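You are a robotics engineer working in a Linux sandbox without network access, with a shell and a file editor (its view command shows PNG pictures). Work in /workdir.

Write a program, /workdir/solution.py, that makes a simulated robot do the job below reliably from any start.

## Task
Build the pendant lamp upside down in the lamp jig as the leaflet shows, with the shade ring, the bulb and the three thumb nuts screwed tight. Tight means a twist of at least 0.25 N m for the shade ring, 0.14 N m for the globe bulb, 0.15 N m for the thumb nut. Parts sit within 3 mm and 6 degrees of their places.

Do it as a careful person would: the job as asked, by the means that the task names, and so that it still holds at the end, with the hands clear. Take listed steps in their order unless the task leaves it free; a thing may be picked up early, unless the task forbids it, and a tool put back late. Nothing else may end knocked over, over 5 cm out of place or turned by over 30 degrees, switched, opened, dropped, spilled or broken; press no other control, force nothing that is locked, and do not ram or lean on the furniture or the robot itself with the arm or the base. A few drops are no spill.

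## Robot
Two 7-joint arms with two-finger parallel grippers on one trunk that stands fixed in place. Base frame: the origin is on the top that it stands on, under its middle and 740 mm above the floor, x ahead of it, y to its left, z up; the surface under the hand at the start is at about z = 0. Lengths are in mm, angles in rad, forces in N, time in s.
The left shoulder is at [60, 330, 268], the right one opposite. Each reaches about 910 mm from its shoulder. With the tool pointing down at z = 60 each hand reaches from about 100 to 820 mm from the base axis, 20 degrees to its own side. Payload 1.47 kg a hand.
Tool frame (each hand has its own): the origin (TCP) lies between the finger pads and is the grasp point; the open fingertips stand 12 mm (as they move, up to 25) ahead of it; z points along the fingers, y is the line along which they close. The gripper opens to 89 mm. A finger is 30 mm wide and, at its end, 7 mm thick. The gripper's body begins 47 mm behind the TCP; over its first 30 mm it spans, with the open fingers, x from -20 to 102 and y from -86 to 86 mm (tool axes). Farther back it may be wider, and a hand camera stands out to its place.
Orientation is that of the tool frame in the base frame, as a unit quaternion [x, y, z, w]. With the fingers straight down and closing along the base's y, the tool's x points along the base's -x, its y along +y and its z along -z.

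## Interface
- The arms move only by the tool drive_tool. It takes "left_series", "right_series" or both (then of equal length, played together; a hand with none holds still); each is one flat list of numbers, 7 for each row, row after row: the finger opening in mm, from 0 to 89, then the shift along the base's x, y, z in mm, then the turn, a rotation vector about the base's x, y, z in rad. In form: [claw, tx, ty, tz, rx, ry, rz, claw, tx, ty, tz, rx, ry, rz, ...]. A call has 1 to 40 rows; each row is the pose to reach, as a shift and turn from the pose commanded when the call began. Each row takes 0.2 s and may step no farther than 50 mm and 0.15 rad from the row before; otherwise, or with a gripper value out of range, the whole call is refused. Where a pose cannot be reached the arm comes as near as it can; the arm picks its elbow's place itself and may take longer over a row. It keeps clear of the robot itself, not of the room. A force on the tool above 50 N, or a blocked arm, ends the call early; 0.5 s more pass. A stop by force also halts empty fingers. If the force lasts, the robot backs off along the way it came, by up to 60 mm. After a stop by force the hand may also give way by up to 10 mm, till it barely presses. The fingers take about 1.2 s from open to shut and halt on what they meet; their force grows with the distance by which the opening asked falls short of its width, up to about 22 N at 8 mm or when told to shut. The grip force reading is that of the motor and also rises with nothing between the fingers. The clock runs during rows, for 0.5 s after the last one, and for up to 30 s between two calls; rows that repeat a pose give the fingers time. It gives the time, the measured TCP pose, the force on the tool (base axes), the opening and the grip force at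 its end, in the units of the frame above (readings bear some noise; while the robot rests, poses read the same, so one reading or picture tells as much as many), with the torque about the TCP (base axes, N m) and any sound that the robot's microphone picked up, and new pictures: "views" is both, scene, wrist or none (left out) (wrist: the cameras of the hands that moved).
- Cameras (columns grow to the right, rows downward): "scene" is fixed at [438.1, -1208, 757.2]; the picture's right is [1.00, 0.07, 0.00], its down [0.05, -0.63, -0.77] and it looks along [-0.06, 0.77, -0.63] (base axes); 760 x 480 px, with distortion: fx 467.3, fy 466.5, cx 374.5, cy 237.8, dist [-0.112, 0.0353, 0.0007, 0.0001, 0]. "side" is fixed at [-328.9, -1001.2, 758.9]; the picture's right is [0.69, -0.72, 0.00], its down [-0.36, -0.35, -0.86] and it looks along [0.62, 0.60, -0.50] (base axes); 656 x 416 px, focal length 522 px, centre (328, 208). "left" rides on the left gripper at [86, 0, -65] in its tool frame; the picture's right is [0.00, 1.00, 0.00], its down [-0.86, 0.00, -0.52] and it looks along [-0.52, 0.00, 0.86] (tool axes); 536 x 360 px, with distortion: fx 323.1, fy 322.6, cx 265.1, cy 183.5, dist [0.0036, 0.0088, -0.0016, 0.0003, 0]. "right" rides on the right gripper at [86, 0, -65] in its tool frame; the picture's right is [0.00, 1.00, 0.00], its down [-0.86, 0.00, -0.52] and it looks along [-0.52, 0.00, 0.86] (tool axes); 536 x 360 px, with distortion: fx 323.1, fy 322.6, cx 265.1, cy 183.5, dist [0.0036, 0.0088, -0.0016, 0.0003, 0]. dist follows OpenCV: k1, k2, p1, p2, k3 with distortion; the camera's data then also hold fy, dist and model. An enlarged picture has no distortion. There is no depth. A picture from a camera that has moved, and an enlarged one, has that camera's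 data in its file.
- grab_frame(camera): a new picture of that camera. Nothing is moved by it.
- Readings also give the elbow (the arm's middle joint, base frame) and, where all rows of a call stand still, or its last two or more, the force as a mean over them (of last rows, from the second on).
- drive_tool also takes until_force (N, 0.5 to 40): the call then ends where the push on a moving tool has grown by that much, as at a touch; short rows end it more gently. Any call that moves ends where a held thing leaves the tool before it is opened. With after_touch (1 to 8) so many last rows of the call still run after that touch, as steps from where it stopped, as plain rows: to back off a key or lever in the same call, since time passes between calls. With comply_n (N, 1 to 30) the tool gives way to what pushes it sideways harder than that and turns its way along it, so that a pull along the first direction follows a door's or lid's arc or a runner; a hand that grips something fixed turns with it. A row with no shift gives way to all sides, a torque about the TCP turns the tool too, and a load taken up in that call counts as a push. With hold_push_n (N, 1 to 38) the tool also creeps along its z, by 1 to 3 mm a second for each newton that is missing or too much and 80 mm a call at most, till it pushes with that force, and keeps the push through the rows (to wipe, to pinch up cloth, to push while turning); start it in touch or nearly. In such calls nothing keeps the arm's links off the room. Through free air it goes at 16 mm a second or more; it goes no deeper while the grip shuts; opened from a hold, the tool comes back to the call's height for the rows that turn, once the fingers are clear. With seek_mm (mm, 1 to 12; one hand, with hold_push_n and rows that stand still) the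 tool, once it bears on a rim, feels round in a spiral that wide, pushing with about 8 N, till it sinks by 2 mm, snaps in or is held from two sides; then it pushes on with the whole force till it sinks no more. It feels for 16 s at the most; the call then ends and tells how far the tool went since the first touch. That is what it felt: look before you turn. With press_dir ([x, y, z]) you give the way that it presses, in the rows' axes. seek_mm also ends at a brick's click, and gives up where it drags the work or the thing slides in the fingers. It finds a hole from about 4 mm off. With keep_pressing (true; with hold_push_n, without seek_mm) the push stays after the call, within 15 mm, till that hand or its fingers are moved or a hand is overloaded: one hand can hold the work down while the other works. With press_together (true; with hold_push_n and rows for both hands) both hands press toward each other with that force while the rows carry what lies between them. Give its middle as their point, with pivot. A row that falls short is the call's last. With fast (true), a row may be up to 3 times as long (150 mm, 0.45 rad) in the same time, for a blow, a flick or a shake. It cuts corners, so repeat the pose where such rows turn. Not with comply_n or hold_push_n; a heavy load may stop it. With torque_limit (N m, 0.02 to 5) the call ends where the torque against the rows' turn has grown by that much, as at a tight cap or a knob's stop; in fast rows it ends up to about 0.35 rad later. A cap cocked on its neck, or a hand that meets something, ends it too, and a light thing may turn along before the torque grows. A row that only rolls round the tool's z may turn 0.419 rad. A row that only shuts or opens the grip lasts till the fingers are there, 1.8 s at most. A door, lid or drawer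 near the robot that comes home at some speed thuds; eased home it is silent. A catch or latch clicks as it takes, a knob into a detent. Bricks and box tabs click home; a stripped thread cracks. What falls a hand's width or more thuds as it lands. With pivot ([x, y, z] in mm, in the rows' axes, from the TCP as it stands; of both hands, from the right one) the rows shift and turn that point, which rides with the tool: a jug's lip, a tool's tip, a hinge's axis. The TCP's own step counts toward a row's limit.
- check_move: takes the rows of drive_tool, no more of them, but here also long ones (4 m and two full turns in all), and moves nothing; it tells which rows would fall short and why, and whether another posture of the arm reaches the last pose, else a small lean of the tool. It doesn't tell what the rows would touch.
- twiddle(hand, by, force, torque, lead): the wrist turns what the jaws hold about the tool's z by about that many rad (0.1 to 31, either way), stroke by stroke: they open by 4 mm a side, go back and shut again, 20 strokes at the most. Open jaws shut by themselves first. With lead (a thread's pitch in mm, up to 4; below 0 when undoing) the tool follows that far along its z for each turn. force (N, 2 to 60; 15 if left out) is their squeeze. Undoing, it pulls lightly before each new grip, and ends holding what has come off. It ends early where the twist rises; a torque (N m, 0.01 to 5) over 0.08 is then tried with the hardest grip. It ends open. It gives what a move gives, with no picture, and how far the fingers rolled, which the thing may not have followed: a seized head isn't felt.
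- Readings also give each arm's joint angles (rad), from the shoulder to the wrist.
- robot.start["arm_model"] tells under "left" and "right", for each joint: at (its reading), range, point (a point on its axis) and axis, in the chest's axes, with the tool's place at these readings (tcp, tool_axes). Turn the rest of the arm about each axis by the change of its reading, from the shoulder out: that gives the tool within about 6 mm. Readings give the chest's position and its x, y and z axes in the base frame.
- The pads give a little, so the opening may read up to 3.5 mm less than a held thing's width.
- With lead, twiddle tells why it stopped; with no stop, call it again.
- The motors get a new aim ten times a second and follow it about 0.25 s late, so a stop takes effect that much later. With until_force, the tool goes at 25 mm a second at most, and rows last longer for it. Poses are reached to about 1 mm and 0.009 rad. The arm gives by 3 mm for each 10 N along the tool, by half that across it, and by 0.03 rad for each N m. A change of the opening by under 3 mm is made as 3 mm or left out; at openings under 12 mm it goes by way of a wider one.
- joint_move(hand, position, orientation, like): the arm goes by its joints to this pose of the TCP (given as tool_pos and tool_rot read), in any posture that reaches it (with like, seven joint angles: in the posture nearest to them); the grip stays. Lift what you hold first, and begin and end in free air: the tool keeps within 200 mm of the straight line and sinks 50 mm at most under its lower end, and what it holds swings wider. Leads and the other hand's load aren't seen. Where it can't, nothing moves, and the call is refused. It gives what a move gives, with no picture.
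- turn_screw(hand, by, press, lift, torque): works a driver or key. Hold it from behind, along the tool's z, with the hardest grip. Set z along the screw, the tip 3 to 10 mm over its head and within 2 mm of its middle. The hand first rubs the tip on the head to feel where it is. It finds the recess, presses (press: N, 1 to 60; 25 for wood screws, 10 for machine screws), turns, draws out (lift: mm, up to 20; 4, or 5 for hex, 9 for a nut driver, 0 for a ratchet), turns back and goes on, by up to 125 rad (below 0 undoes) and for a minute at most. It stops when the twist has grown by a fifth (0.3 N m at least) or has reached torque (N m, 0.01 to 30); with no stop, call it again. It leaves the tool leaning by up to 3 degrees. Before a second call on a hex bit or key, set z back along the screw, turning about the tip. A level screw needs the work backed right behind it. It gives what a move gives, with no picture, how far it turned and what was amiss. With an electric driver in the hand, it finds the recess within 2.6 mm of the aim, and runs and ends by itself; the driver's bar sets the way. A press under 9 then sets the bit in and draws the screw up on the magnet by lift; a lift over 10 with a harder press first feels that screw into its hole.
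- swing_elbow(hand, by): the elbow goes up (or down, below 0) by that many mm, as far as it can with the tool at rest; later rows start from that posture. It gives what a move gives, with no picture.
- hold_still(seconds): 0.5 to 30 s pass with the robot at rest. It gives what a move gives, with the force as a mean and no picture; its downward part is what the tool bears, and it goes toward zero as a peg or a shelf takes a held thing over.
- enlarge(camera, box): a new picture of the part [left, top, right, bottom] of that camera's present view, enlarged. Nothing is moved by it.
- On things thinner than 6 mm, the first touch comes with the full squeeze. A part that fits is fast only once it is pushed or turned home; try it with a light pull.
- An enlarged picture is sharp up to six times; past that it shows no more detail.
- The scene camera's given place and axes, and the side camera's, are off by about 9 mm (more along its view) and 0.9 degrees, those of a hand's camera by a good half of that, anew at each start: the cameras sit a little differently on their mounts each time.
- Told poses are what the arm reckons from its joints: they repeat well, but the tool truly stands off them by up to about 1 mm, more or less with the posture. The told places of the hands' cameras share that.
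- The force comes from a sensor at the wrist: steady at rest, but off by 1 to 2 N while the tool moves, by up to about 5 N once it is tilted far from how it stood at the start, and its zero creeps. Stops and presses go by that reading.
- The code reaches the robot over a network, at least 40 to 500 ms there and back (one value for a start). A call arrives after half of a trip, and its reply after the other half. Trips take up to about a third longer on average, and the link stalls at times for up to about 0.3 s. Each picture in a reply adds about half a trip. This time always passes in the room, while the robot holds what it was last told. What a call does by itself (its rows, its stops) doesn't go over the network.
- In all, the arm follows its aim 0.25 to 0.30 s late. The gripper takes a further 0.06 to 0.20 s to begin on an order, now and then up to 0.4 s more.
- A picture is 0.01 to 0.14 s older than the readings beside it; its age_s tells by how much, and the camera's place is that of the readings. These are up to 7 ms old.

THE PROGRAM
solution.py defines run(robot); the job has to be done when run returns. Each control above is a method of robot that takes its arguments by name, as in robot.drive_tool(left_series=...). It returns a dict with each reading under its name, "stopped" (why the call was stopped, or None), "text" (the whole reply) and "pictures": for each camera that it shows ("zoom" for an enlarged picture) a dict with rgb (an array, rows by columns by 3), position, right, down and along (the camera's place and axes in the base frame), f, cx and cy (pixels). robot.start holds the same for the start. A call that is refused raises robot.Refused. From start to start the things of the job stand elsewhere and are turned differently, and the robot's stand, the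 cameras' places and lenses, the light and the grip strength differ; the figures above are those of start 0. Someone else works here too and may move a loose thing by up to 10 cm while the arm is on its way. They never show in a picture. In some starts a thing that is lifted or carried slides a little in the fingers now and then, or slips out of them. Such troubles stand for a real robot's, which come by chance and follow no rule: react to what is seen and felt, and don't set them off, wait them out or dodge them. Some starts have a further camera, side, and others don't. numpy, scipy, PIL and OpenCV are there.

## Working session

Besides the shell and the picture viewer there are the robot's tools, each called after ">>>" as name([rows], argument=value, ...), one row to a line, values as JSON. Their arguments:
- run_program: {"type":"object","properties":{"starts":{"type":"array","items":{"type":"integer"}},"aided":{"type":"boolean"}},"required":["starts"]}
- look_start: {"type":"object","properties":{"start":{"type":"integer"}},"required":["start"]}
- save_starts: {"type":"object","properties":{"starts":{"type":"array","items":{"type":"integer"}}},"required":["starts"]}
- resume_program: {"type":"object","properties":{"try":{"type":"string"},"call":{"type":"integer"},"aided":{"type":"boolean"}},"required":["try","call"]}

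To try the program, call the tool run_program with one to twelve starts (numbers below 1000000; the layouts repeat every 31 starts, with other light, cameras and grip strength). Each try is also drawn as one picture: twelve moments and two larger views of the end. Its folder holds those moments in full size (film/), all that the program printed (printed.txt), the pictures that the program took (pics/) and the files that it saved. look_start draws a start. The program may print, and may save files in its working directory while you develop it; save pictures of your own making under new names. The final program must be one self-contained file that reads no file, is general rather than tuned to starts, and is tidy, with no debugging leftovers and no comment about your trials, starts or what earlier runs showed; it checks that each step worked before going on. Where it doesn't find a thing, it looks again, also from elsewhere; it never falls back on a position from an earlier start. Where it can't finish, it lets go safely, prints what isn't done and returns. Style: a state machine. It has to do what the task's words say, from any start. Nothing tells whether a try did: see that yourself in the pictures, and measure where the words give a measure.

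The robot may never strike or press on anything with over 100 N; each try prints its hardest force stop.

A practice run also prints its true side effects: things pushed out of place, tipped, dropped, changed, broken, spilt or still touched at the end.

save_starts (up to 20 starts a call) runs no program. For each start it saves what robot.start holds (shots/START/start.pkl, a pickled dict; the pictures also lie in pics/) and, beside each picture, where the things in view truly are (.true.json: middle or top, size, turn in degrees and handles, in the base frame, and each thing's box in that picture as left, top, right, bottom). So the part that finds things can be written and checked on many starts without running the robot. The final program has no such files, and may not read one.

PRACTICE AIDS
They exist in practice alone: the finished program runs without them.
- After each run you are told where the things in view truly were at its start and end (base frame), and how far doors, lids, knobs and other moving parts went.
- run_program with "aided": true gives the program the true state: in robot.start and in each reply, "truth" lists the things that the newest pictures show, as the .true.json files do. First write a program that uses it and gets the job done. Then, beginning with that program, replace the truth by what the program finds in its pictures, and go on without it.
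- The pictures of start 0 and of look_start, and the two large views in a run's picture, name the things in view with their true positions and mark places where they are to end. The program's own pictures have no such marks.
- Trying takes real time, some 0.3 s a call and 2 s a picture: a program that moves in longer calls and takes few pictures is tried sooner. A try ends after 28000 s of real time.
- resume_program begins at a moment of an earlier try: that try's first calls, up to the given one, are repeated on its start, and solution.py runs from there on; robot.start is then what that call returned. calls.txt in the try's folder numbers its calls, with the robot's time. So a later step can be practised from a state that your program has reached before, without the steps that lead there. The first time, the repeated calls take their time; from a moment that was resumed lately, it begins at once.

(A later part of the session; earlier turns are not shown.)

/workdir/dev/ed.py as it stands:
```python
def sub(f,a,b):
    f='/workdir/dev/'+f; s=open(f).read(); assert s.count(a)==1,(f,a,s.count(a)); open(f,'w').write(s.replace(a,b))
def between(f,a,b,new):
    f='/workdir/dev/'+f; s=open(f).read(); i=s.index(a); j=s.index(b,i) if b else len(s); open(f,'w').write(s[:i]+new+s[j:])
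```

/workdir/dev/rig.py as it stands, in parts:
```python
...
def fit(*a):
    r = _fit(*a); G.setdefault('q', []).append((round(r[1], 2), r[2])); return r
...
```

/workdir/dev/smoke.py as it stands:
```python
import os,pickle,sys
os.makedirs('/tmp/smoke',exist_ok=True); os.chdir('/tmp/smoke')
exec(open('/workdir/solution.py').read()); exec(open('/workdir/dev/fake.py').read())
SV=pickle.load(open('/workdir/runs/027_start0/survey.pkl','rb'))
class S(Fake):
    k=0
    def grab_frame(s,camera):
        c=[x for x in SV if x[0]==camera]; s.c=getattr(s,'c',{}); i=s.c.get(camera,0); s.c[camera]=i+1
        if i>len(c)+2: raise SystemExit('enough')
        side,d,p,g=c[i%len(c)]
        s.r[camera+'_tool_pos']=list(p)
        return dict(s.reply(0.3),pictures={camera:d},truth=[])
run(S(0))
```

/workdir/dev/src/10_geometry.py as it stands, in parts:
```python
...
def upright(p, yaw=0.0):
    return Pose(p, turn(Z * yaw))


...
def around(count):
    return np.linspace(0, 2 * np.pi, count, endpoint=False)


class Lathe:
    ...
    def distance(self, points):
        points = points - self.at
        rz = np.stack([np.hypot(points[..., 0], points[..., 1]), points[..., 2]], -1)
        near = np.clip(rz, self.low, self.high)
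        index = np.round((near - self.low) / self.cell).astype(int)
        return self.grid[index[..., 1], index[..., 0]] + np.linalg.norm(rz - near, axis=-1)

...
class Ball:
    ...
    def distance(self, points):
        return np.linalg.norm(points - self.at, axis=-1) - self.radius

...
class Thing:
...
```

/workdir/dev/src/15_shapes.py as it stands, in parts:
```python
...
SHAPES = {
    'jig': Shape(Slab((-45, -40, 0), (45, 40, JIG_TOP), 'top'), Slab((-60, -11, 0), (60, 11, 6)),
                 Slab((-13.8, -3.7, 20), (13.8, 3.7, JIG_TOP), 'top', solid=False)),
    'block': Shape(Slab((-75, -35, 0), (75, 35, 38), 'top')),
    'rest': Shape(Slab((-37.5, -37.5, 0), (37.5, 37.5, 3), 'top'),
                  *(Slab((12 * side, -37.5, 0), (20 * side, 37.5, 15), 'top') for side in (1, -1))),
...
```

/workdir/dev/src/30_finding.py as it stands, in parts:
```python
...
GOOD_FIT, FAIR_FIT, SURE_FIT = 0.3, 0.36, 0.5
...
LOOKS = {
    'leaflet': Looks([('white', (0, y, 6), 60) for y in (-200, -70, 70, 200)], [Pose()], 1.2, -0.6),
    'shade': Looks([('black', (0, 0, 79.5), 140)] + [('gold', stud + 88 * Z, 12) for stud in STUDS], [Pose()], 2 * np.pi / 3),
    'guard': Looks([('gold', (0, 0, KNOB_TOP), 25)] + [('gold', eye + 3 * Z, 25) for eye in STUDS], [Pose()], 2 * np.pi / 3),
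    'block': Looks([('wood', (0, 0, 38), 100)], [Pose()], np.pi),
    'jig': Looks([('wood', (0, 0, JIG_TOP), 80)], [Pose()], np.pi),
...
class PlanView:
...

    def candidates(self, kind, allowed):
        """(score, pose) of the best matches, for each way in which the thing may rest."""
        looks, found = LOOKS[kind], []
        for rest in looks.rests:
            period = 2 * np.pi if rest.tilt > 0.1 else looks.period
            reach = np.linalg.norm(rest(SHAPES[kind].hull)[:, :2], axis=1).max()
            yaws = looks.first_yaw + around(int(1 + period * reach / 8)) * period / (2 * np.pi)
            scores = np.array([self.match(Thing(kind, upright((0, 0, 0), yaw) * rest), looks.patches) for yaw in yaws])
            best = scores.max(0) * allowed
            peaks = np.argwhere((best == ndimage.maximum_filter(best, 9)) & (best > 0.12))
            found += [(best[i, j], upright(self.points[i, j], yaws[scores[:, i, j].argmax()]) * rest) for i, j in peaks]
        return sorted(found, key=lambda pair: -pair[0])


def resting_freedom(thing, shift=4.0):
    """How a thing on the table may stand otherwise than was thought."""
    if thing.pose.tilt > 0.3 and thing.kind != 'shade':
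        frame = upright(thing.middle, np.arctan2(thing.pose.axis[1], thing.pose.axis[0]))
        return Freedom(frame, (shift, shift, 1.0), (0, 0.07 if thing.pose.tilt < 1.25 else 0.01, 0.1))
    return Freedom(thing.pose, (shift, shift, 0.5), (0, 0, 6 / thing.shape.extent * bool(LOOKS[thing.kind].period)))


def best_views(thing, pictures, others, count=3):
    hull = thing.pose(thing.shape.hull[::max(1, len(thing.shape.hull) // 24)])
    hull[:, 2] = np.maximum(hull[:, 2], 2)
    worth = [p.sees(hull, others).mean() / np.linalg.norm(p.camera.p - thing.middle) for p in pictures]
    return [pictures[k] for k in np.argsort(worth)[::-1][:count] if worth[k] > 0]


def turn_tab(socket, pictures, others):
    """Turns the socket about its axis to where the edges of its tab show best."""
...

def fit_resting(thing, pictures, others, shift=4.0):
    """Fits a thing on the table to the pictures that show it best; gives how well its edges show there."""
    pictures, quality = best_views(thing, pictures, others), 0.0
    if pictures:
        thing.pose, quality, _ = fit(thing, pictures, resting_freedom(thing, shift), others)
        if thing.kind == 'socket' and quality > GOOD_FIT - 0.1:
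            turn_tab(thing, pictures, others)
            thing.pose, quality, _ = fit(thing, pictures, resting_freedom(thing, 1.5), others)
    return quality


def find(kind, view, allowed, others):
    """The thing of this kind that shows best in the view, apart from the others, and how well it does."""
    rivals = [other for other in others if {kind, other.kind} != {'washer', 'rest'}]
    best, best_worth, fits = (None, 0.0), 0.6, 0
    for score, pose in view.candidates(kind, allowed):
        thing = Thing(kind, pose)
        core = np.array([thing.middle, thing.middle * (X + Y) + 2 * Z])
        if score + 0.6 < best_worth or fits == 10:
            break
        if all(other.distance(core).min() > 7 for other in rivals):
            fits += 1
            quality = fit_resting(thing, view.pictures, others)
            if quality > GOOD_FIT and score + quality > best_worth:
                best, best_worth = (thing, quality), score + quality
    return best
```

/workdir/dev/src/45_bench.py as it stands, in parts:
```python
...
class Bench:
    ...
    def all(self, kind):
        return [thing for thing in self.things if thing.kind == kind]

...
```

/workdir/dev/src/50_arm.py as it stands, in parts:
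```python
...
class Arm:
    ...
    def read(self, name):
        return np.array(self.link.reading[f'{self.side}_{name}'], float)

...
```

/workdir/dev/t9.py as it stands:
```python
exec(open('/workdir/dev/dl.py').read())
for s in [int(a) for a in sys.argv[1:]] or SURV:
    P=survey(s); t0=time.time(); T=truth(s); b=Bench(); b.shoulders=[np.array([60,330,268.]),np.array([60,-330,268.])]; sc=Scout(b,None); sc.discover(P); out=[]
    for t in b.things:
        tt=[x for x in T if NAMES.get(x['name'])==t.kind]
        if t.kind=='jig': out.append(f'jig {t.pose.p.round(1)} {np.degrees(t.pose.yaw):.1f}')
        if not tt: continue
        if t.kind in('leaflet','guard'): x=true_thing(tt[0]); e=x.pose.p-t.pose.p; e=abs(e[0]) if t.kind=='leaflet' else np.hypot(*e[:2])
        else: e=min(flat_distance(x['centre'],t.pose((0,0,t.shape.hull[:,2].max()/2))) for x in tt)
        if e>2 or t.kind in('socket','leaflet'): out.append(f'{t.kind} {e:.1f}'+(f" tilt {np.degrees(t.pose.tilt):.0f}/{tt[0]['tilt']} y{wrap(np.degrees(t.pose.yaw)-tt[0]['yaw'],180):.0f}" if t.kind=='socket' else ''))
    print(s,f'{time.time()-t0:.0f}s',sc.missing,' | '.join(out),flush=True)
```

```bash
cd /workdir/dev && python3 - <<'EOF'
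exec(open('/workdir/dev/ed.py').read())
between('src/30_finding.py','    def candidates(self, kind, allowed):','def resting_freedom','''    def candidates(self, kind, rest, allowed):
        """(score, pose) of the best matches for the thing resting in this way."""
        looks = LOOKS[kind]
        period = 2 * np.pi if rest.tilt > 0.1 else looks.period
        reach = np.linalg.norm(rest(SHAPES[kind].hull)[:, :2], axis=1).max()
        yaws = looks.first_yaw + around(int(1 + period * reach / 8)) * period / (2 * np.pi)
        scores = np.array([self.match(Thing(kind, upright((0, 0, 0), yaw) * rest), looks.patches) for yaw in yaws])
        best = scores.max(0) * allowed
        peaks = np.argwhere((best == ndimage.maximum_filter(best, 9)) & (best > 0.12))
        found = [(best[i, j], upright(self.points[i, j], yaws[scores[:, i, j].argmax()]) * rest) for i, j in peaks]
        return sorted(found, key=lambda pair: -pair[0])


''')
s=open('src/30_finding.py').read()
s=s[:s.index('def fit_resting')]+'''def fit_resting(thing, pictures, others, shift=4.0):
    """Fits a thing on the table to the pictures that show it best; gives how well its edges show there."""
    pictures = best_views(thing, pictures, others)
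    if not pictures:
        return 0.0
    thing.pose, quality, count = fit(thing, pictures, resting_freedom(thing, shift), others)
    if thing.kind == 'socket' and quality > GOOD_FIT - 0.03:
        turn_tab(thing, pictures, others)
        thing.pose, quality, count = fit(thing, pictures, resting_freedom(thing, 1.5), others)
    return quality * min(1.0, count / 100)


def find(kind, view, allowed, others):
    """The thing of this kind that shows best in the view, apart from the others, and how well it does."""
    rivals = [other for other in others if {kind, other.kind} != {'washer', 'rest'}]

    def apart(thing):
        core = np.array([thing.middle, thing.middle * (X + Y) + 2 * Z])
        return all(other.distance(core).min() > 7 for other in rivals)

    best, best_worth = (None, 0.0), 0.6
    for rest in LOOKS[kind].rests:
        matches = ((score, Thing(kind, pose)) for score, pose in view.candidates(kind, rest, allowed))
        for score, thing in islice((match for match in matches if apart(match[1])), 8):
            if score + 0.6 < best_worth:
                break
            quality = fit_resting(thing, view.pictures, others)
            if quality > GOOD_FIT and score + quality > best_worth:
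                best, best_worth = (thing, quality), score + quality
    return best
'''
open('src/30_finding.py','w').write(s)
EOF
grep -n "candidates" *.py src/*.py | grep -v "^e[0-9]" | head; (python3 t9.py 0 1 2 3 4 7 > /tmp/a.txt 2>&1 &) ; python3 t9.py 9 10 12 13 15 16; sleep 5; cat /tmp/a.txt
```

```text
src/30_finding.py:85:    def candidates(self, kind, rest, allowed):
src/30_finding.py:153:        matches = ((score, Thing(kind, pose)) for score, pose in view.candidates(kind, rest, allowed))
9 46s [] leaflet 0.3 | jig [ 405.7 -129.9    0.2] 89.9 | sleeve 2.1 | socket 0.4 tilt 57/55 y0
10 46s [] leaflet 2.1 | block 2.5 | jig [ 406.5 -130.3    0.1] 89.7 | socket 1.7 tilt 94/94 y-1 | washer 2.8 | rest 2.7
12 29s [] leaflet 0.9 | jig [ 406.  -128.5   -3. ] 90.4 | socket 0.5 tilt 0/0 y0 | rest 2.2
13 51s [] leaflet 5.2 | guard 3.3 | jig [ 404.9 -131.2    0.6] 90.0 | socket 1.9 tilt 46/46 y-3
15 63s [] leaflet 2.0 | jig [ 405.  -129.3   -1. ] 90.0 | socket 1.5 tilt 95/95 y1
16 28s [] leaflet 0.9 | jig [ 305.3 -130.8   -0.1] 90.3 | socket 1.0 tilt 0/0 y-23
0 29s [] leaflet 1.5 | jig [ 405.4 -129.3   -0.6] 89.9 | socket 0.5 tilt 0/0 y25
1 44s [] leaflet 1.7 | jig [ 404.9 -129.3   -0. ] 90.2 | socket 1.4 tilt 0/0 y-3
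2 46s [] leaflet 5.6 | guard 3.6 | block 2.7 | jig [ 404.9 -130.2   -0.9] 90.1 | bulb 2.4 | socket 0.6 tilt 0/0 y-3
3 32s [] leaflet 1.1 | jig [ 405.9 -130.6    0.6] 90.0 | socket 1.3 tilt 0/0 y-31
4 43s [] leaflet 0.0 | shade 2.1 | jig [405.1 270.5   0.6] 90.0 | socket 1.5 tilt 0/0 y26
7 36s [] leaflet 0.0 | jig [ 405.1 -129.6    0.3] 90.2 | socket 0.7 tilt 0/0 y-89
```

```bash
cd /workdir && cat dev/var.py dev/rig.py dev/lg.sh dev/mk.sh && dev/mk.sh var.py; python3 dev/smoke.py 2>&1 | tail -5
```

```text
MOST_TROUBLES = 7; MOST_ERRANDS = 34
_letgo = Arm.let_go
def let_go(self, opening):
    if G.get('state') == 'insert' and self.load is not None and self.load.kind == 'bulb' and int(self.link.robot.start['left_tool_pos'][0] * 10) % 2:
        log('   PRETURN'); self.drive(self.pose.turned(turn(Z * -0.6), self.load.pose.p).shifted(-0.3 * Z), until_force=4)
    _letgo(self, opening)
Arm.let_go = let_go


# ---- development rig
import pickle, time
np.set_printoptions(precision=1, suppress=True, linewidth=200)
LOGF = open('log.txt', 'w')
T0 = time.time()
_print = print
def log(*w):
    _print(*w, file=LOGF, flush=True)
def print(*w):
    log('>>', *w); _print(*w)
NAMES = {'lamp socket': 'socket', 'neck sleeve': 'sleeve', 'brass collar': 'collar', 'dome shade': 'shade', 'heat washer': 'washer', 'wire guard': 'guard', 'shade ring': 'ring', 'globe bulb': 'bulb', 'thumb nut': 'nut', 'socket block': 'block', 'washer rest': 'rest', 'lamp leaflet': 'leaflet'}
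REC = {'pics': {}, 'fits': [], 'eyes': {}, 'bench': []}
G = {'n': 0, 'truth': [], 'time': 0}
def flat(p): return (p.p.copy(), p.R.copy())
_call = Link.call
def _logged(self, control, **a):
    r = _call(self, control, **a)
    if 'text' not in r:
        log('  REFUSED', control, a.get('hand'), np.array(a.get('position', [])), r['stopped'][:200]); return r
    G['n'] += 1; G['time'] = r.get('time', G['time'])
    if control == 'grab_frame':
        G['truth'] = r.get('truth') or []; G['data'] = {k: v for k, v in r['pictures'][a['camera']].items() if k != 'rgb'}
    elif 'left_tool_pos' in r:
        h = a.get('hand') or ('left' if 'left_series' in a else 'right')
        extra = ' / '.join(l for l in r['text'].split('\n') if not l.startswith(('left_', 'right_', 'chest', 'time', 'stops so far', 'hardest', 'truth')) and 'joints allow' not in l)
        extra = extra.replace('the force on the tool changed by as much as was asked; the commanded pose now lies on the row\'s line, as far along as the tool got', 'TOUCH')
        log(f"  #{G['n']} {r['time']} {control[:5]}{'F' if 'until_force' in a else ''} {h[0]} p{r[h+'_tool_pos']} F{r[h+'_force']} M{r[h+'_moment']} g{r[h+'_finger_gap']}".replace(', ', ','), extra[:260])
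    return r
Link.call = _logged
_look = Arm.look
def look(self):
    p = _look(self); p.n = G['n']; REC['pics'][p.n] = (self.side, G['data'], self.pose.p, self.gap, G['truth']); return p
Arm.look = look
def centre(t):
    return t.pose((10 * (t.kind == 'guard'), 0, t.shape.hull[:, 2].max() / 2))
def versus(t):
    c = centre(t); ts = [x for x in G['truth'] if NAMES.get(x['name']) == t.kind]
    if not ts: return ''
    x = min(ts, key=lambda x: np.linalg.norm(c - x['centre']))
    if t.kind == 'guard': c = t.pose((0, 0, 35)) + 10 * heading(np.radians(x['yaw'] + 90))
    per = {'socket': 180, 'shade': 120, 'guard': 120}.get(t.kind)
    ye = f" yawerr {wrap(np.degrees(t.pose.yaw) - x['yaw'] - (90 if per == 120 else 0), per):.0f}" if per and x['tilt'] < 20 else ''
    return f"ERR {c - x['centre']}{ye} truetilt {x['tilt']}"
def tell(t): return f'{t.kind} {t.pose.p} tilt {np.degrees(t.pose.tilt):.1f} {versus(t)}'
_fit = fit
def fit(*a):
    r = _fit(*a); G.setdefault('q', []).append((round(r[1], 2), r[2])); return r
_refine = Scout.refine
def refine(self, thing, pictures, frame, shifts, turns, others):
    G['q'] = []; before = thing.pose; ok = _refine(self, thing, pictures, frame, shifts, turns, others)
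    REC['fits'].append(dict(state=G.get('state'), kind=thing.kind, start=flat(before), end=flat(thing.pose), pics=[p.n for p in pictures], frame=flat(frame), shifts=shifts, turns=turns, others=[(o.kind, flat(o.pose)) for o in others], q=G['q']))
    log(f'   fit{len(REC["fits"]) - 1}@{pictures[-1].n}', G['q'][0], G['q'][-1][0], 'moved', thing.pose(before.inverse()(frame.p)) - frame.p, tell(thing), '' if ok else 'FAILED'); return ok
Scout.refine = refine
_sight = Scout.sight
def sight(self, thing, pictures, reach):
    G['q'] = []; before = thing.middle; ok = _sight(self, thing, pictures, reach)
    log(f'   sight@{pictures[-1].n}', reach, G['q'][:3], 'moved', thing.middle - before, tell(thing), '' if ok else 'FAILED'); return ok
Scout.sight = sight
_seat = Scout.sight_seat
def sight_seat(self, thing, pictures):
    G['q'] = []; self.planner.square_up(); base = self.bench.one(PARTS[thing.kind].onto); before = self.planner.place(thing, PARTS[thing.kind].entry).p
    start = flat(base.pose); _seat(self, thing, pictures)
    REC.setdefault('seats', []).append(dict(state=G.get('state'), kind=thing.kind, start=start, end=flat(base.pose), pics=[p.n for p in pictures], things=[(o.kind, flat(o.pose), o is thing) for o in self.bench.things], place=flat(self.planner.place(thing, 0))))
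    log(f'   seat{len(REC["seats"]) - 1}@{pictures[-1].n}', G['q'][0], 'moved', self.planner.place(thing, PARTS[thing.kind].entry).p - before, tell(base), f'yaw {np.degrees(base.pose.yaw):.1f}')
Scout.sight_seat = sight_seat
_lower = Job.lower
def lower(self, height, enough, nudge):
    ok = _lower(self, height, enough, nudge); log('   lower', height, nudge[0], round(nudge[1], 2), 'height', round(self.height(self.errand.thing), 1), 'ok' if ok else 'SHORT'); return ok
Job.lower = lower
def _state(name):
    f = getattr(Job, name)
    def g(self):
        e = self.errand; G['state'] = name
        log(f"{name.upper()} t={G['time']} real={time.time() - T0:.0f}", f'{e.arm.side} {e.thing.kind} spot={e.spot and e.spot.p}' if e and name == 'approach' else '')
        if name in ('plan', 'finish'):
            REC['eyes'] = {a.side: (flat(a.eye.mount), a.eye.table) for a in self.arms}
            REC['bench'].append((G['n'], [(t.kind, flat(t.pose), t in self.planner.mounted) for t in self.bench.things], {a.side: a.joints for a in self.arms}))
            pickle.dump(REC, open('rec.pkl', 'wb'))
        r = f(self)
        if name in ('survey', 'search'): log('   have', [(t.kind, *t.middle[:2].round().astype(int).tolist()) for t in self.bench.things], 'missing', self.scout.missing)
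        if name in ('check', 'insert') and e.thing in self.bench.things and e.thing not in self.planner.mounted[:-1]: log('   height', e.thing.kind, round(self.height(e.thing), 1))
        return r
    setattr(Job, name, g)
for _s in State:
    if _s is not State.DONE: _state(_s.name.lower())
_run = run
def run(robot):
    try: _run(robot)
    except Exception:
        import traceback; log(traceback.format_exc()); raise
    finally: pickle.dump(REC, open('rec.pkl', 'wb'))
#!/bin/bash
# lg.sh run from to [pattern-to-drop]: compact view of a log
grep -n "" runs/$1/log.txt | sed -n "$2,$3p" | grep -v "${4:-XXXX}" | sed 's/ M\[[^]]*\]//; s/  */ /g; s/\[ /[/g; s/ \]/]/g; s/stopped in row [0-9]* ([a-z]* hand): //; s/truetilt/tt/; s/ real=[0-9]*//; s/\.0\([],]\)/\1/g' | cut -c1-${W:-190}
#!/bin/bash
# mk.sh [extra.py] : program + logging rig (+ extra) -> solution.py ; mk.sh final : program alone
cd /workdir/dev
if [ "$1" = final ]; then cat src/*.py > ../solution.py; else cat src/*.py rig.py $@ > ../solution.py; fi
python3 -m py_compile ../solution.py
GRIP: the fingers have missed the socket
enough
```

```bash
cd /workdir && sed -i 's/MOST_TROUBLES = 7; MOST_ERRANDS = 34/MOST_TROUBLES = 8; MOST_ERRANDS = 40/' dev/var.py && dev/mk.sh var.py
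```

```text
(no output)
```

>>> run_program(starts=[0,2,4,5,8,9,10,13,15,17,19,26], aided=true)

```text
start 0: the program ran to its end; ended at 1122 s after 715 calls; force stops 0; side effects: none; picture: runs/030_start0/film.png
truly, at the start (base frame, mm): lamp socket middle [387.0, -407.0, 51.0], turned -43.0 degrees; neck sleeve middle [492.0, -92.0, 16.0], turned -145.0 degrees; brass collar middle [132.0, -182.0, 6.0], turned -63.0 degrees; dome shade middle [530.0, 261.0, 47.0], turned -130.0 degrees; heat washer middle [384.0, -11.0, 17.0], turned -72.0 degrees; wire guard middle [572.0, -631.0, 34.0], turned 39.0 degrees; shade ring middle [241.0, 95.0, 7.0], turned -123.0 degrees; globe bulb middle [311.0, -187.0, 20.0], turned 36.0 degrees; thumb nut middle [345.0, -131.0, 8.0], turned 23.0 degrees; thumb nut middle [319.0, -385.0, 8.0], turned 21.0 degrees; thumb nut middle [483.0, -176.0, 8.0], turned 51.0 degrees; socket block middle [485.0, -310.0, 19.0], turned -90.0 degrees; washer rest middle [384.0, -11.0, 8.0], turned -72.0 degrees; lamp leaflet middle [663.0, -188.0, 133.0], turned -87.0 degrees
truly, at the end (base frame, mm): lamp socket middle [405.0, -129.0, 66.0], turned -90.0 degrees; neck sleeve middle [405.0, -129.0, 67.0], turned -147.0 degrees; dome shade middle [404.0, -130.0, 142.0], turned 150.0 degrees; heat washer middle [405.0, -130.0, 100.0], turned -147.0 degrees; wire guard middle [572.0, -631.0, 34.0], turned 39.0 degrees; shade ring middle [405.0, -129.0, 109.0], turned -130.0 degrees; globe bulb middle [100.0, -147.0, 22.0], turned 114.0 degrees; thumb nut middle [219.0, -18.0, 8.0], turned 52.0 degrees; thumb nut middle [319.0, -385.0, 8.0], turned 21.0 degrees; thumb nut middle [461.0, 84.0, 8.0], turned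 66.0 degrees; washer rest middle [384.0, -11.0, 8.0], turned -72.0 degrees; socket block middle [485.0, -310.0, 19.0], turned -90.0 degrees
INSERT: the socket does not go on
INSERT: the socket does not go on
INSERT: the socket does not go on
ALIGN: the right hand finds no way
INSERT: the socket does not go on
GRIP: the fingers have missed the collar
ALIGN: the left hand finds no way
ALIGN: stopped in row 5 (left hand): the held thing left the tool; the commanded pose is now the measured one
Not done: bulb, guard, nut, nut, nut.

start 2: the program ran to its end; ended at 346 s after 178 calls; force stops 0; side effects: none; picture: runs/030_start2/film.png
truly, at the start (base frame, mm): lamp socket middle [512.0, -194.0, 51.0], turned -126.0 degrees; neck sleeve middle [314.0, -227.0, 16.0], turned -125.0 degrees; brass collar middle [163.0, 20.0, 6.0], turned 68.0 degrees; dome shade middle [540.0, 258.0, 47.0], turned -170.0 degrees; heat washer middle [386.0, -6.0, 17.0], turned -76.0 degrees; wire guard middle [512.0, -582.0, 34.0], turned 10.0 degrees; shade ring middle [515.0, -29.0, 7.0], turned 130.0 degrees; globe bulb middle [387.0, -403.0, 20.0], turned -112.0 degrees; thumb nut middle [253.0, 97.0, 8.0], turned -40.0 degrees; thumb nut middle [246.0, -411.0, 8.0], turned -171.0 degrees; thumb nut middle [259.0, -66.0, 8.0], turned -53.0 degrees; socket block middle [485.0, -310.0, 19.0], turned -90.0 degrees; lamp leaflet middle [674.0, -150.0, 133.0], turned -90.0 degrees; washer rest middle [386.0, -6.0, 8.0], turned -76.0 degrees
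truly, at the end (base frame, mm): lamp socket middle [404.0, -130.0, 66.0], turned -90.0 degrees; neck sleeve middle [405.0, -131.0, 67.0], turned -110.0 degrees; brass collar middle [404.0, -131.0, 89.0], turned 112.0 degrees; dome shade middle [404.0, -130.0, 142.0], turned 15.0 degrees; heat washer middle [379.0, 120.0, 2.0], turned -91.0 degrees; wire guard middle [512.0, -582.0, 34.0], turned 10.0 degrees; shade ring middle [479.0, 78.0, 7.0], turned 130.0 degrees; globe bulb middle [387.0, -403.0, 20.0], turned -112.0 degrees; thumb nut middle [253.0, 97.0, 8.0], turned -40.0 degrees; thumb nut middle [246.0, -411.0, 8.0], turned -171.0 degrees; thumb nut middle [259.0, -66.0, 8.0], turned -53.0 degrees
ALIGN: the shade has slid in the grip
SET_ASIDE: the left hand finds no way
SET_ASIDE: the left hand finds no way
SET_ASIDE: the left hand finds no way
SET_ASIDE: the left hand finds no way
SET_ASIDE: the left hand finds no way
SET_ASIDE: the left hand finds no way
SET_ASIDE: the left hand finds no way
Not done: shade, washer, ring, bulb, guard, nut, nut, nut.

start 4: the program ran to its end; ended at 2109 s after 1056 calls; force stops 0; side effects: none; picture: runs/030_start4/film.png
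truly, at the start (base frame, mm): lamp socket middle [166.0, 77.0, 51.0], turned -134.0 degrees; neck sleeve middle [247.0, 484.0, 16.0], turned 7.0 degrees; brass collar middle [152.0, 259.0, 6.0], turned -151.0 degrees; dome shade middle [424.0, 696.0, 47.0], turned 17.0 degrees; heat washer middle [420.0, 408.0, 17.0], turned -94.0 degrees; wire guard middle [424.0, -212.0, 34.0], turned 106.0 degrees; shade ring middle [518.0, 270.0, 7.0], turned -172.0 degrees; globe bulb middle [256.0, 228.0, 20.0], turned 5.0 degrees; thumb nut middle [341.0, 217.0, 8.0], turned -95.0 degrees; thumb nut middle [343.0, 279.0, 8.0], turned -155.0 degrees; thumb nut middle [553.0, 94.0, 8.0], turned -100.0 degrees; socket block middle [485.0, 90.0, 19.0], turned -90.0 degrees; washer rest middle [420.0, 408.0, 8.0], turned -94.0 degrees; lamp leaflet middle [678.0, 255.0, 133.0], turned -90.0 degrees
truly, at the end (base frame, mm): lamp socket middle [405.0, 271.0, 66.0], turned -88.0 degrees; neck sleeve middle [405.0, 270.0, 67.0], turned -5.0 degrees; brass collar middle [405.0, 270.0, 89.0], turned -104.0 degrees; dome shade middle [405.0, 270.0, 142.0], turned -58.0 degrees; heat washer middle [406.0, 270.0, 100.0], turned -123.0 degrees; wire guard middle [406.0, 261.0, 209.0], turned -178.0 degrees; shade ring middle [405.0, 271.0, 109.0], turned -45.0 degrees; globe bulb middle [405.0, 271.0, 137.0], turned -3.0 degrees; thumb nut middle [342.0, 60.0, 8.0], turned -112.0 degrees; thumb nut middle [243.0, 121.0, 8.0], turned -142.0 degrees; thumb nut middle [553.0, 94.0, 8.0], turned -100.0 degrees
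INSERT: the collar has slid in the grip
ALIGN: the collar has slid in the grip
GRIP: the fingers do not get to the ring
ALIGN: the bulb does not show in the grip
ALIGN: the bulb does not show in the grip
The guard stands too high.
The guard stands too high.
The guard stands too high.
The guard stands too high.
The guard stands too high.
The guard stands too high.
The guard stands too high.
The guard stands too high.
The guard stands too high.
The guard stands too high.
The guard stands too high.
The guard stands too high.
The guard stands too high.
The guard stands too high.
The guard stands too high.
The guard stands too high.
The guard stands too high.
The guard stands too high.
The guard stands too high.
The guard stands too high.
The guard stands too high.
Not done: guard, nut, nut, nut.

start 5: the program ran to its end; ended at 835 s after 359 calls; force stops 0; side effects: none; picture: runs/030_start5/film.png
truly, at the start (base frame, mm): lamp socket middle [327.0, -210.0, 51.0], turned 174.0 degrees; neck sleeve middle [198.0, 29.0, 16.0], turned 149.0 degrees; brass collar middle [202.0, -179.0, 6.0], turned 36.0 degrees; dome shade middle [472.0, 285.0, 47.0], turned -3.0 degrees; heat washer middle [381.0, 7.0, 17.0], turned -73.0 degrees; wire guard middle [417.0, -596.0, 34.0], turned 92.0 degrees; shade ring middle [509.0, 54.0, 7.0], turned -92.0 degrees; globe bulb middle [410.0, -338.0, 20.0], turned -19.0 degrees; thumb nut middle [342.0, -132.0, 8.0], turned 98.0 degrees; thumb nut middle [300.0, -393.0, 8.0], turned 118.0 degrees; thumb nut middle [490.0, -112.0, 8.0], turned -99.0 degrees; socket block middle [485.0, -310.0, 19.0], turned -90.0 degrees; lamp leaflet middle [646.0, -206.0, 133.0], turned -87.0 degrees; washer rest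 middle [381.0, 7.0, 8.0], turned -73.0 degrees
truly, at the end (base frame, mm): lamp socket middle [404.0, -130.0, 66.0], turned -90.0 degrees; neck sleeve middle [404.0, -130.0, 67.0], turned 164.0 degrees; brass collar middle [405.0, -129.0, 89.0], turned 156.0 degrees; dome shade middle [405.0, -130.0, 142.0], turned -90.0 degrees; heat washer middle [405.0, -130.0, 100.0], turned -88.0 degrees; wire guard middle [417.0, -596.0, 34.0], turned 92.0 degrees; shade ring middle [404.0, -130.0, 109.0], turned -125.0 degrees; globe bulb middle [384.0, -344.0, 20.0], turned 46.0 degrees; thumb nut middle [182.0, -127.0, 8.0], turned -127.0 degrees; thumb nut middle [300.0, -393.0, 8.0], turned 118.0 degrees; thumb nut middle [241.0, 13.0, 8.0], turned -113.0 degrees; socket block middle [485.0, -310.0, 19.0], turned -90.0 degrees; lamp leaflet middle [646.0, -206.0, 133.0], turned -87.0 degrees; washer rest middle [381.0, 7.0, 8.0], turned -73.0 degrees
INSERT: the washer has slid in the grip
ALIGN: the washer has slid in the grip
ALIGN: the right hand finds no way
SET_ASIDE: the right hand finds no way
SET_ASIDE: the right hand finds no way
SET_ASIDE: the right hand finds no way
SET_ASIDE: the right hand finds no way
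SET_ASIDE: the right hand finds no way
Not done: bulb, guard, nut, nut, nut.

start 8: the program ran to its end; ended at 979 s after 445 calls; force stops 0; side effects: none; picture: runs/030_start8/film.png
truly, at the start (base frame, mm): lamp socket middle [494.0, -168.0, 51.0], turned 91.0 degrees; neck sleeve middle [249.0, -326.0, 16.0], turned 140.0 degrees; brass collar middle [220.0, 37.0, 6.0], turned -51.0 degrees; dome shade middle [534.0, 226.0, 47.0], turned 98.0 degrees; heat washer middle [329.0, -9.0, 17.0], turned -72.0 degrees; wire guard middle [537.0, -556.0, 34.0], turned -154.0 degrees; shade ring middle [436.0, 35.0, 7.0], turned 127.0 degrees; globe bulb middle [239.0, -164.0, 20.0], turned 134.0 degrees; thumb nut middle [147.0, -177.0, 8.0], turned -173.0 degrees; thumb nut middle [339.0, -233.0, 8.0], turned 77.0 degrees; thumb nut middle [316.0, -456.0, 8.0], turned -93.0 degrees; socket block middle [485.0, -310.0, 19.0], turned -90.0 degrees; washer rest middle [329.0, -9.0, 8.0], turned -72.0 degrees; lamp leaflet middle [674.0, -150.0, 133.0], turned -90.0 degrees
truly, at the end (base frame, mm): lamp socket middle [405.0, -130.0, 66.0], turned 89.0 degrees; neck sleeve middle [404.0, -131.0, 67.0], turned -180.0 degrees; brass collar middle [404.0, -131.0, 89.0], turned -82.0 degrees; dome shade middle [403.0, -131.0, 142.0], turned 29.0 degrees; heat washer middle [404.0, -131.0, 100.0], turned -11.0 degrees; wire guard middle [413.0, -132.0, 209.0], turned -91.0 degrees; shade ring middle [405.0, -130.0, 109.0], turned 135.0 degrees; globe bulb middle [405.0, -130.0, 137.0], turned 177.0 degrees; thumb nut middle [147.0, -177.0, 8.0], turned -173.0 degrees; thumb nut middle [280.0, -319.0, 8.0], turned 61.0 degrees; thumb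 nut middle [316.0, -456.0, 8.0], turned -93.0 degrees
GRIP: stopped in row 6 (left hand): the held thing left the tool; the commanded pose is now the measured one
Looking for the sleeve.
GRIP: the fingers have missed the sleeve
The guard stands too high.
Not done: nut, nut, nut.

start 9: the program ran to its end; ended at 1244 s after 749 calls; force stops 0; side effects: none; picture: runs/030_start9/film.png
truly, at the start (base frame, mm): lamp socket middle [555.0, -184.0, 31.0], turned 100.0 degrees; neck sleeve middle [483.0, -71.0, 16.0], turned 90.0 degrees; brass collar middle [158.0, 38.0, 6.0], turned 61.0 degrees; dome shade middle [475.0, 240.0, 47.0], turned -171.0 degrees; heat washer middle [380.0, 40.0, 17.0], turned -102.0 degrees; wire guard middle [383.0, -489.0, 34.0], turned 82.0 degrees; shade ring middle [331.0, -90.0, 7.0], turned 11.0 degrees; globe bulb middle [266.0, -363.0, 20.0], turned -82.0 degrees; thumb nut middle [368.0, -267.0, 8.0], turned 44.0 degrees; thumb nut middle [229.0, -53.0, 8.0], turned 144.0 degrees; thumb nut middle [245.0, -108.0, 8.0], turned 63.0 degrees; washer rest middle [380.0, 40.0, 8.0], turned -102.0 degrees; lamp leaflet middle [679.0, -127.0, 133.0], turned -89.0 degrees; socket block middle [475.0, -263.0, 19.0], turned -85.0 degrees
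truly, at the end (base frame, mm): lamp socket middle [405.0, -129.0, 66.0], turned -89.0 degrees; neck sleeve middle [406.0, -129.0, 67.0], turned 85.0 degrees; brass collar middle [405.0, -129.0, 89.0], turned 26.0 degrees; dome shade middle [405.0, -128.0, 142.0], turned 100.0 degrees; heat washer middle [405.0, -129.0, 100.0], turned -124.0 degrees; wire guard middle [397.0, -132.0, 223.0], turned 96.0 degrees; shade ring middle [405.0, -129.0, 109.0], turned -84.0 degrees; globe bulb middle [405.0, -129.0, 137.0], turned -27.0 degrees; thumb nut middle [361.0, -342.0, 8.0], turned -22.0 degrees; thumb nut middle [229.0, -53.0, 8.0], turned 144.0 degrees; thumb nut middle [245.0, -108.0, 8.0], turned 63.0 degrees
GRIP: the fingers have missed the sleeve
The guard stands too high.
The guard stands too high.
The guard stands too high.
The guard stands too high.
The guard stands too high.
INSERT: the guard does not go on
INSERT: the guard does not go on
INSERT: the guard does not go on
SET_ASIDE: the right hand finds no way
SET_ASIDE: the right hand finds no way
SET_ASIDE: the right hand finds no way
SET_ASIDE: the right hand finds no way
Not done: guard, nut, nut, nut.

start 10: the program ran to its end; ended at 827 s after 411 calls; force stops 0; side effects: none; picture: runs/030_start10/film.png
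truly, at the start (base frame, mm): lamp socket middle [527.0, -205.0, 23.0], turned -114.0 degrees; neck sleeve middle [439.0, 38.0, 16.0], turned -3.0 degrees; brass collar middle [304.0, -277.0, 6.0], turned -16.0 degrees; dome shade middle [480.0, 237.0, 47.0], turned 79.0 degrees; heat washer middle [261.0, -98.0, 17.0], turned -113.0 degrees; wire guard middle [515.0, -561.0, 34.0], turned -5.0 degrees; shade ring middle [280.0, 9.0, 7.0], turned 51.0 degrees; globe bulb middle [361.0, -397.0, 20.0], turned -23.0 degrees; thumb nut middle [243.0, -475.0, 8.0], turned -30.0 degrees; thumb nut middle [529.0, -136.0, 8.0], turned 168.0 degrees; thumb nut middle [175.0, -384.0, 8.0], turned -30.0 degrees; lamp leaflet middle [672.0, -168.0, 133.0], turned -89.0 degrees; socket block middle [485.0, -312.0, 19.0], turned -91.0 degrees; washer rest middle [261.0, -98.0, 8.0], turned -113.0 degrees
truly, at the end (base frame, mm): lamp socket middle [405.0, -130.0, 66.0], turned 90.0 degrees; neck sleeve middle [406.0, -130.0, 67.0], turned -21.0 degrees; brass collar middle [405.0, -131.0, 89.0], turned 43.0 degrees; dome shade middle [406.0, -130.0, 142.0], turned -92.0 degrees; heat washer middle [406.0, -131.0, 100.0], turned -98.0 degrees; wire guard middle [515.0, -561.0, 34.0], turned -5.0 degrees; shade ring middle [480.0, 78.0, 7.0], turned 95.0 degrees; globe bulb middle [361.0, -397.0, 20.0], turned -23.0 degrees; thumb nut middle [243.0, -475.0, 8.0], turned -30.0 degrees; thumb nut middle [340.0, 98.0, 8.0], turned 168.0 degrees; thumb nut middle [175.0, -384.0, 8.0], turned -30.0 degrees
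ALIGN: the ring does not show in the grip
ALIGN: the ring does not show in the grip
ALIGN: the ring does not show in the grip
ALIGN: the ring does not show in the grip
ALIGN: the ring does not show in the grip
ALIGN: the ring does not show in the grip
ALIGN: the ring does not show in the grip
ALIGN: the ring does not show in the grip
Not done: ring, bulb, guard, nut, nut, nut.

start 13: the program ran to its end; ended at 776 s after 364 calls; force stops 0; side effects: none; picture: runs/030_start13/film.png
truly, at the start (base frame, mm): lamp socket middle [566.0, -278.0, 36.0], turned 89.0 degrees; neck sleeve middle [194.0, 82.0, 16.0], turned 105.0 degrees; brass collar middle [255.0, -194.0, 6.0], turned -55.0 degrees; dome shade middle [495.0, 233.0, 47.0], turned -69.0 degrees; heat washer middle [346.0, 7.0, 17.0], turned -56.0 degrees; wire guard middle [577.0, -581.0, 34.0], turned 25.0 degrees; shade ring middle [394.0, -248.0, 7.0], turned -13.0 degrees; globe bulb middle [418.0, -339.0, 20.0], turned -15.0 degrees; thumb nut middle [278.0, -89.0, 8.0], turned -124.0 degrees; thumb nut middle [152.0, -78.0, 8.0], turned -96.0 degrees; thumb nut middle [278.0, -264.0, 8.0], turned -156.0 degrees; washer rest middle [346.0, 7.0, 8.0], turned -56.0 degrees; lamp leaflet middle [679.0, -150.0, 133.0], turned -89.0 degrees; socket block middle [485.0, -310.0, 19.0], turned -90.0 degrees
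truly, at the end (base frame, mm): lamp socket middle [405.0, -131.0, 66.0], turned -90.0 degrees; neck sleeve middle [405.0, -131.0, 67.0], turned 59.0 degrees; brass collar middle [404.0, -131.0, 89.0], turned 3.0 degrees; dome shade middle [405.0, -130.0, 142.0], turned -152.0 degrees; heat washer middle [405.0, -131.0, 100.0], turned -63.0 degrees; wire guard middle [577.0, -581.0, 34.0], turned 25.0 degrees; shade ring middle [405.0, -131.0, 109.0], turned -15.0 degrees; globe bulb middle [223.0, -481.0, 20.0], turned -28.0 degrees; thumb nut middle [221.0, 0.0, 8.0], turned -110.0 degrees; thumb nut middle [152.0, -78.0, 8.0], turned -96.0 degrees; thumb nut middle [278.0, -264.0, 8.0], turned -156.0 degrees
ALIGN: the socket does not show in the grip
ALIGN: the bulb does not show in the grip
SET_ASIDE: the bulb does not get down to the table
SET_ASIDE: the bulb does not get down to the table
SET_ASIDE: the bulb does not get down to the table
SET_ASIDE: the bulb does not get down to the table
SET_ASIDE: the bulb does not get down to the table
SET_ASIDE: the bulb does not get down to the table
Not done: bulb, guard, nut, nut, nut.

start 15: the program ran to its end; ended at 944 s after 497 calls; force stops 0; side effects: none; picture: runs/030_start15/film.png
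truly, at the start (base frame, mm): lamp socket middle [556.0, -132.0, 24.0], turned -7.0 degrees; neck sleeve middle [315.0, -146.0, 16.0], turned -167.0 degrees; brass collar middle [367.0, -272.0, 6.0], turned -90.0 degrees; dome shade middle [432.0, 283.0, 47.0], turned -94.0 degrees; heat washer middle [271.0, -31.0, 17.0], turned -82.0 degrees; wire guard middle [289.0, -583.0, 34.0], turned -107.0 degrees; shade ring middle [313.0, 86.0, 7.0], turned -109.0 degrees; globe bulb middle [246.0, -300.0, 20.0], turned 154.0 degrees; thumb nut middle [433.0, 8.0, 8.0], turned -156.0 degrees; thumb nut middle [321.0, -409.0, 8.0], turned -106.0 degrees; thumb nut middle [546.0, -417.0, 8.0], turned 116.0 degrees; socket block middle [487.0, -295.0, 19.0], turned -91.0 degrees; lamp leaflet middle [674.0, -150.0, 133.0], turned -90.0 degrees; washer rest middle [271.0, -31.0, 8.0], turned -82.0 degrees
truly, at the end (base frame, mm): lamp socket middle [405.0, -131.0, 66.0], turned -89.0 degrees; neck sleeve middle [405.0, -131.0, 67.0], turned -151.0 degrees; brass collar middle [404.0, -131.0, 89.0], turned -74.0 degrees; dome shade middle [404.0, -130.0, 142.0], turned 17.0 degrees; heat washer middle [406.0, -131.0, 100.0], turned -109.0 degrees; wire guard middle [289.0, -583.0, 34.0], turned -107.0 degrees; shade ring middle [405.0, -131.0, 109.0], turned -148.0 degrees; globe bulb middle [181.0, -152.0, 20.0], turned -92.0 degrees; thumb nut middle [441.0, 91.0, 8.0], turned -142.0 degrees; thumb nut middle [321.0, -409.0, 8.0], turned -106.0 degrees; thumb nut middle [546.0, -417.0, 8.0], turned 116.0 degrees
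INSERT: the socket does not go on
INSERT: the washer has slid in the grip
ALIGN: the right hand finds no way
INSERT: the ring has slid in the grip
ALIGN: the ring has slid in the grip
ALIGN: the bulb does not show in the grip
ALIGN: the right hand finds no way
ALIGN: the right hand finds no way
Not done: bulb, guard, nut, nut, nut.

start 17: the program ran to its end; ended at 1427 s after 741 calls; force stops 0; side effects: none; picture: runs/030_start17/film.png
truly, at the start (base frame, mm): lamp socket middle [256.0, -99.0, 51.0], turned 152.0 degrees; neck sleeve middle [390.0, -246.0, 16.0], turned -166.0 degrees; brass collar middle [506.0, -77.0, 6.0], turned -47.0 degrees; dome shade middle [524.0, 282.0, 47.0], turned 130.0 degrees; heat washer middle [318.0, 9.0, 17.0], turned -60.0 degrees; wire guard middle [609.0, -553.0, 34.0], turned -113.0 degrees; shade ring middle [267.0, 155.0, 7.0], turned -25.0 degrees; globe bulb middle [287.0, -297.0, 20.0], turned 70.0 degrees; thumb nut middle [191.0, -102.0, 8.0], turned 118.0 degrees; thumb nut middle [331.0, -143.0, 8.0], turned -122.0 degrees; thumb nut middle [471.0, -184.0, 8.0], turned 132.0 degrees; socket block middle [485.0, -310.0, 19.0], turned -90.0 degrees; washer rest middle [318.0, 9.0, 8.0], turned -60.0 degrees; lamp leaflet middle [674.0, -158.0, 133.0], turned -89.0 degrees
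truly, at the end (base frame, mm): lamp socket middle [404.0, -131.0, 66.0], turned 89.0 degrees; neck sleeve middle [404.0, -131.0, 67.0], turned -144.0 degrees; brass collar middle [404.0, -131.0, 89.0], turned -52.0 degrees; dome shade middle [405.0, -130.0, 142.0], turned 178.0 degrees; heat washer middle [404.0, -131.0, 100.0], turned -114.0 degrees; wire guard middle [414.0, -124.0, 209.0], turned -62.0 degrees; shade ring middle [404.0, -131.0, 109.0], turned -63.0 degrees; globe bulb middle [404.0, -131.0, 137.0], turned 171.0 degrees; thumb nut middle [191.0, -102.0, 8.0], turned 118.0 degrees; thumb nut middle [200.0, -19.0, 8.0], turned -158.0 degrees; thumb nut middle [382.0, -361.0, 8.0], turned 104.0 degrees
GRIP: the fingers have missed the sleeve
INSERT: the ring has slid in the grip
ALIGN: the ring has slid in the grip
The guard stands too high.
The guard stands too high.
The guard stands too high.
The guard stands too high.
The guard stands too high.
The guard stands too high.
INSERT: the guard does not go on
The guard stands too high.
GRIP: stopped in row 5 (right hand): the held thing left the tool; the commanded pose is now the measured one
Looking for the guard.
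Not done: guard, nut, nut, nut.

start 19: the program ran to its end; ended at 1619 s after 937 calls; force stops 0; side effects: none; picture: runs/030_start19/film.png
truly, at the start (base frame, mm): lamp socket middle [365.0, -210.0, 23.0], turned 60.0 degrees; neck sleeve middle [194.0, -142.0, 16.0], turned -36.0 degrees; brass collar middle [223.0, 133.0, 6.0], turned 8.0 degrees; dome shade middle [456.0, 327.0, 47.0], turned -97.0 degrees; heat washer middle [374.0, 3.0, 17.0], turned -87.0 degrees; wire guard middle [391.0, -513.0, 34.0], turned -179.0 degrees; shade ring middle [485.0, -77.0, 7.0], turned 153.0 degrees; globe bulb middle [278.0, -318.0, 20.0], turned 27.0 degrees; thumb nut middle [310.0, -231.0, 8.0], turned 137.0 degrees; thumb nut middle [476.0, 3.0, 8.0], turned 58.0 degrees; thumb nut middle [255.0, -31.0, 8.0], turned -21.0 degrees; washer rest middle [374.0, 3.0, 8.0], turned -87.0 degrees; socket block middle [483.0, -299.0, 19.0], turned -62.0 degrees; lamp leaflet middle [661.0, -123.0, 133.0], turned -90.0 degrees
truly, at the end (base frame, mm): lamp socket middle [405.0, -131.0, 66.0], turned 91.0 degrees; neck sleeve middle [404.0, -130.0, 67.0], turned -17.0 degrees; brass collar middle [404.0, -130.0, 89.0], turned 51.0 degrees; dome shade middle [405.0, -130.0, 142.0], turned 16.0 degrees; heat washer middle [405.0, -130.0, 100.0], turned -85.0 degrees; wire guard middle [414.0, -132.0, 209.0], turned -104.0 degrees; shade ring middle [405.0, -131.0, 109.0], turned 156.0 degrees; globe bulb middle [405.0, -131.0, 137.0], turned -180.0 degrees; thumb nut middle [181.0, -137.0, 8.0], turned 127.0 degrees; thumb nut middle [476.0, 3.0, 8.0], turned 58.0 degrees; thumb nut middle [255.0, -31.0, 8.0], turned -21.0 degrees
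GRIP: the fingers do not get to the socket
GRIP: the fingers do not get to the socket
GRIP: the fingers have missed the sleeve
INSERT: the collar has slid in the grip
ALIGN: the collar has slid in the grip
The guard stands too high.
The guard stands too high.
The guard stands too high.
The guard stands too high.
The guard stands too high.
The guard stands too high.
The guard stands too high.
The guard stands too high.
The guard stands too high.
The guard stands too high.
The guard stands too high.
The guard stands too high.
The guard stands too high.
The guard stands too high.
The guard stands too high.
The guard stands too high.
The guard stands too high.
The guard stands too high.
The guard stands too high.
Not done: guard, nut, nut, nut.

start 26: the program ran to its end; ended at 1672 s after 1017 calls; force stops 0; side effects: none; picture: runs/030_start26/film.png
truly, at the start (base frame, mm): lamp socket middle [229.0, -29.0, 51.0], turned 131.0 degrees; neck sleeve middle [247.0, 311.0, 16.0], turned -97.0 degrees; brass collar middle [247.0, 475.0, 6.0], turned 111.0 degrees; dome shade middle [464.0, 711.0, 47.0], turned -166.0 degrees; heat washer middle [373.0, 499.0, 17.0], turned -70.0 degrees; wire guard middle [535.0, -111.0, 34.0], turned 170.0 degrees; shade ring middle [484.0, 343.0, 7.0], turned 154.0 degrees; globe bulb middle [351.0, 190.0, 20.0], turned 144.0 degrees; thumb nut middle [284.0, 45.0, 8.0], turned -20.0 degrees; thumb nut middle [456.0, 530.0, 8.0], turned 72.0 degrees; thumb nut middle [454.0, 249.0, 8.0], turned -145.0 degrees; socket block middle [485.0, 140.0, 19.0], turned -90.0 degrees; washer rest middle [373.0, 499.0, 8.0], turned -70.0 degrees; lamp leaflet middle [676.0, 297.0, 133.0], turned -92.0 degrees
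truly, at the end (base frame, mm): lamp socket middle [405.0, 321.0, 66.0], turned 88.0 degrees; neck sleeve middle [405.0, 320.0, 67.0], turned -69.0 degrees; brass collar middle [405.0, 320.0, 89.0], turned 34.0 degrees; dome shade middle [405.0, 320.0, 142.0], turned -150.0 degrees; heat washer middle [405.0, 321.0, 100.0], turned -71.0 degrees; wire guard middle [409.0, 312.0, 209.0], turned -150.0 degrees; shade ring middle [405.0, 321.0, 109.0], turned 151.0 degrees; globe bulb middle [405.0, 321.0, 137.0], turned 179.0 degrees; thumb nut middle [284.0, 45.0, 8.0], turned -20.0 degrees; thumb nut middle [456.0, 530.0, 8.0], turned 72.0 degrees; thumb nut middle [380.0, 84.0, 8.0], turned -173.0 degrees; washer rest middle [373.0, 499.0, 8.0], turned -70.0 degrees; valve block middle [435.0, -840.0, 14.0], turned -90.0 degrees
GRIP: the fingers have missed the sleeve
GRIP: the fingers do not get to the bulb
GRIP: the fingers do not get to the bulb
ALIGN: the left hand finds no way
ALIGN: the bulb does not show in the grip
The guard stands too high.
The guard stands too high.
The guard stands too high.
The guard stands too high.
The guard stands too high.
The guard stands too high.
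The guard stands too high.
The guard stands too high.
The guard stands too high.
The guard stands too high.
The guard stands too high.
The guard stands too high.
The guard stands too high.
The guard stands too high.
The guard stands too high.
The guard stands too high.
The guard stands too high.
The guard stands too high.
The guard stands too high.
The guard stands too high.
The guard stands too high.
The guard stands too high.
The guard stands too high.
The guard stands too high.
Not done: guard, nut, nut, nut.
```

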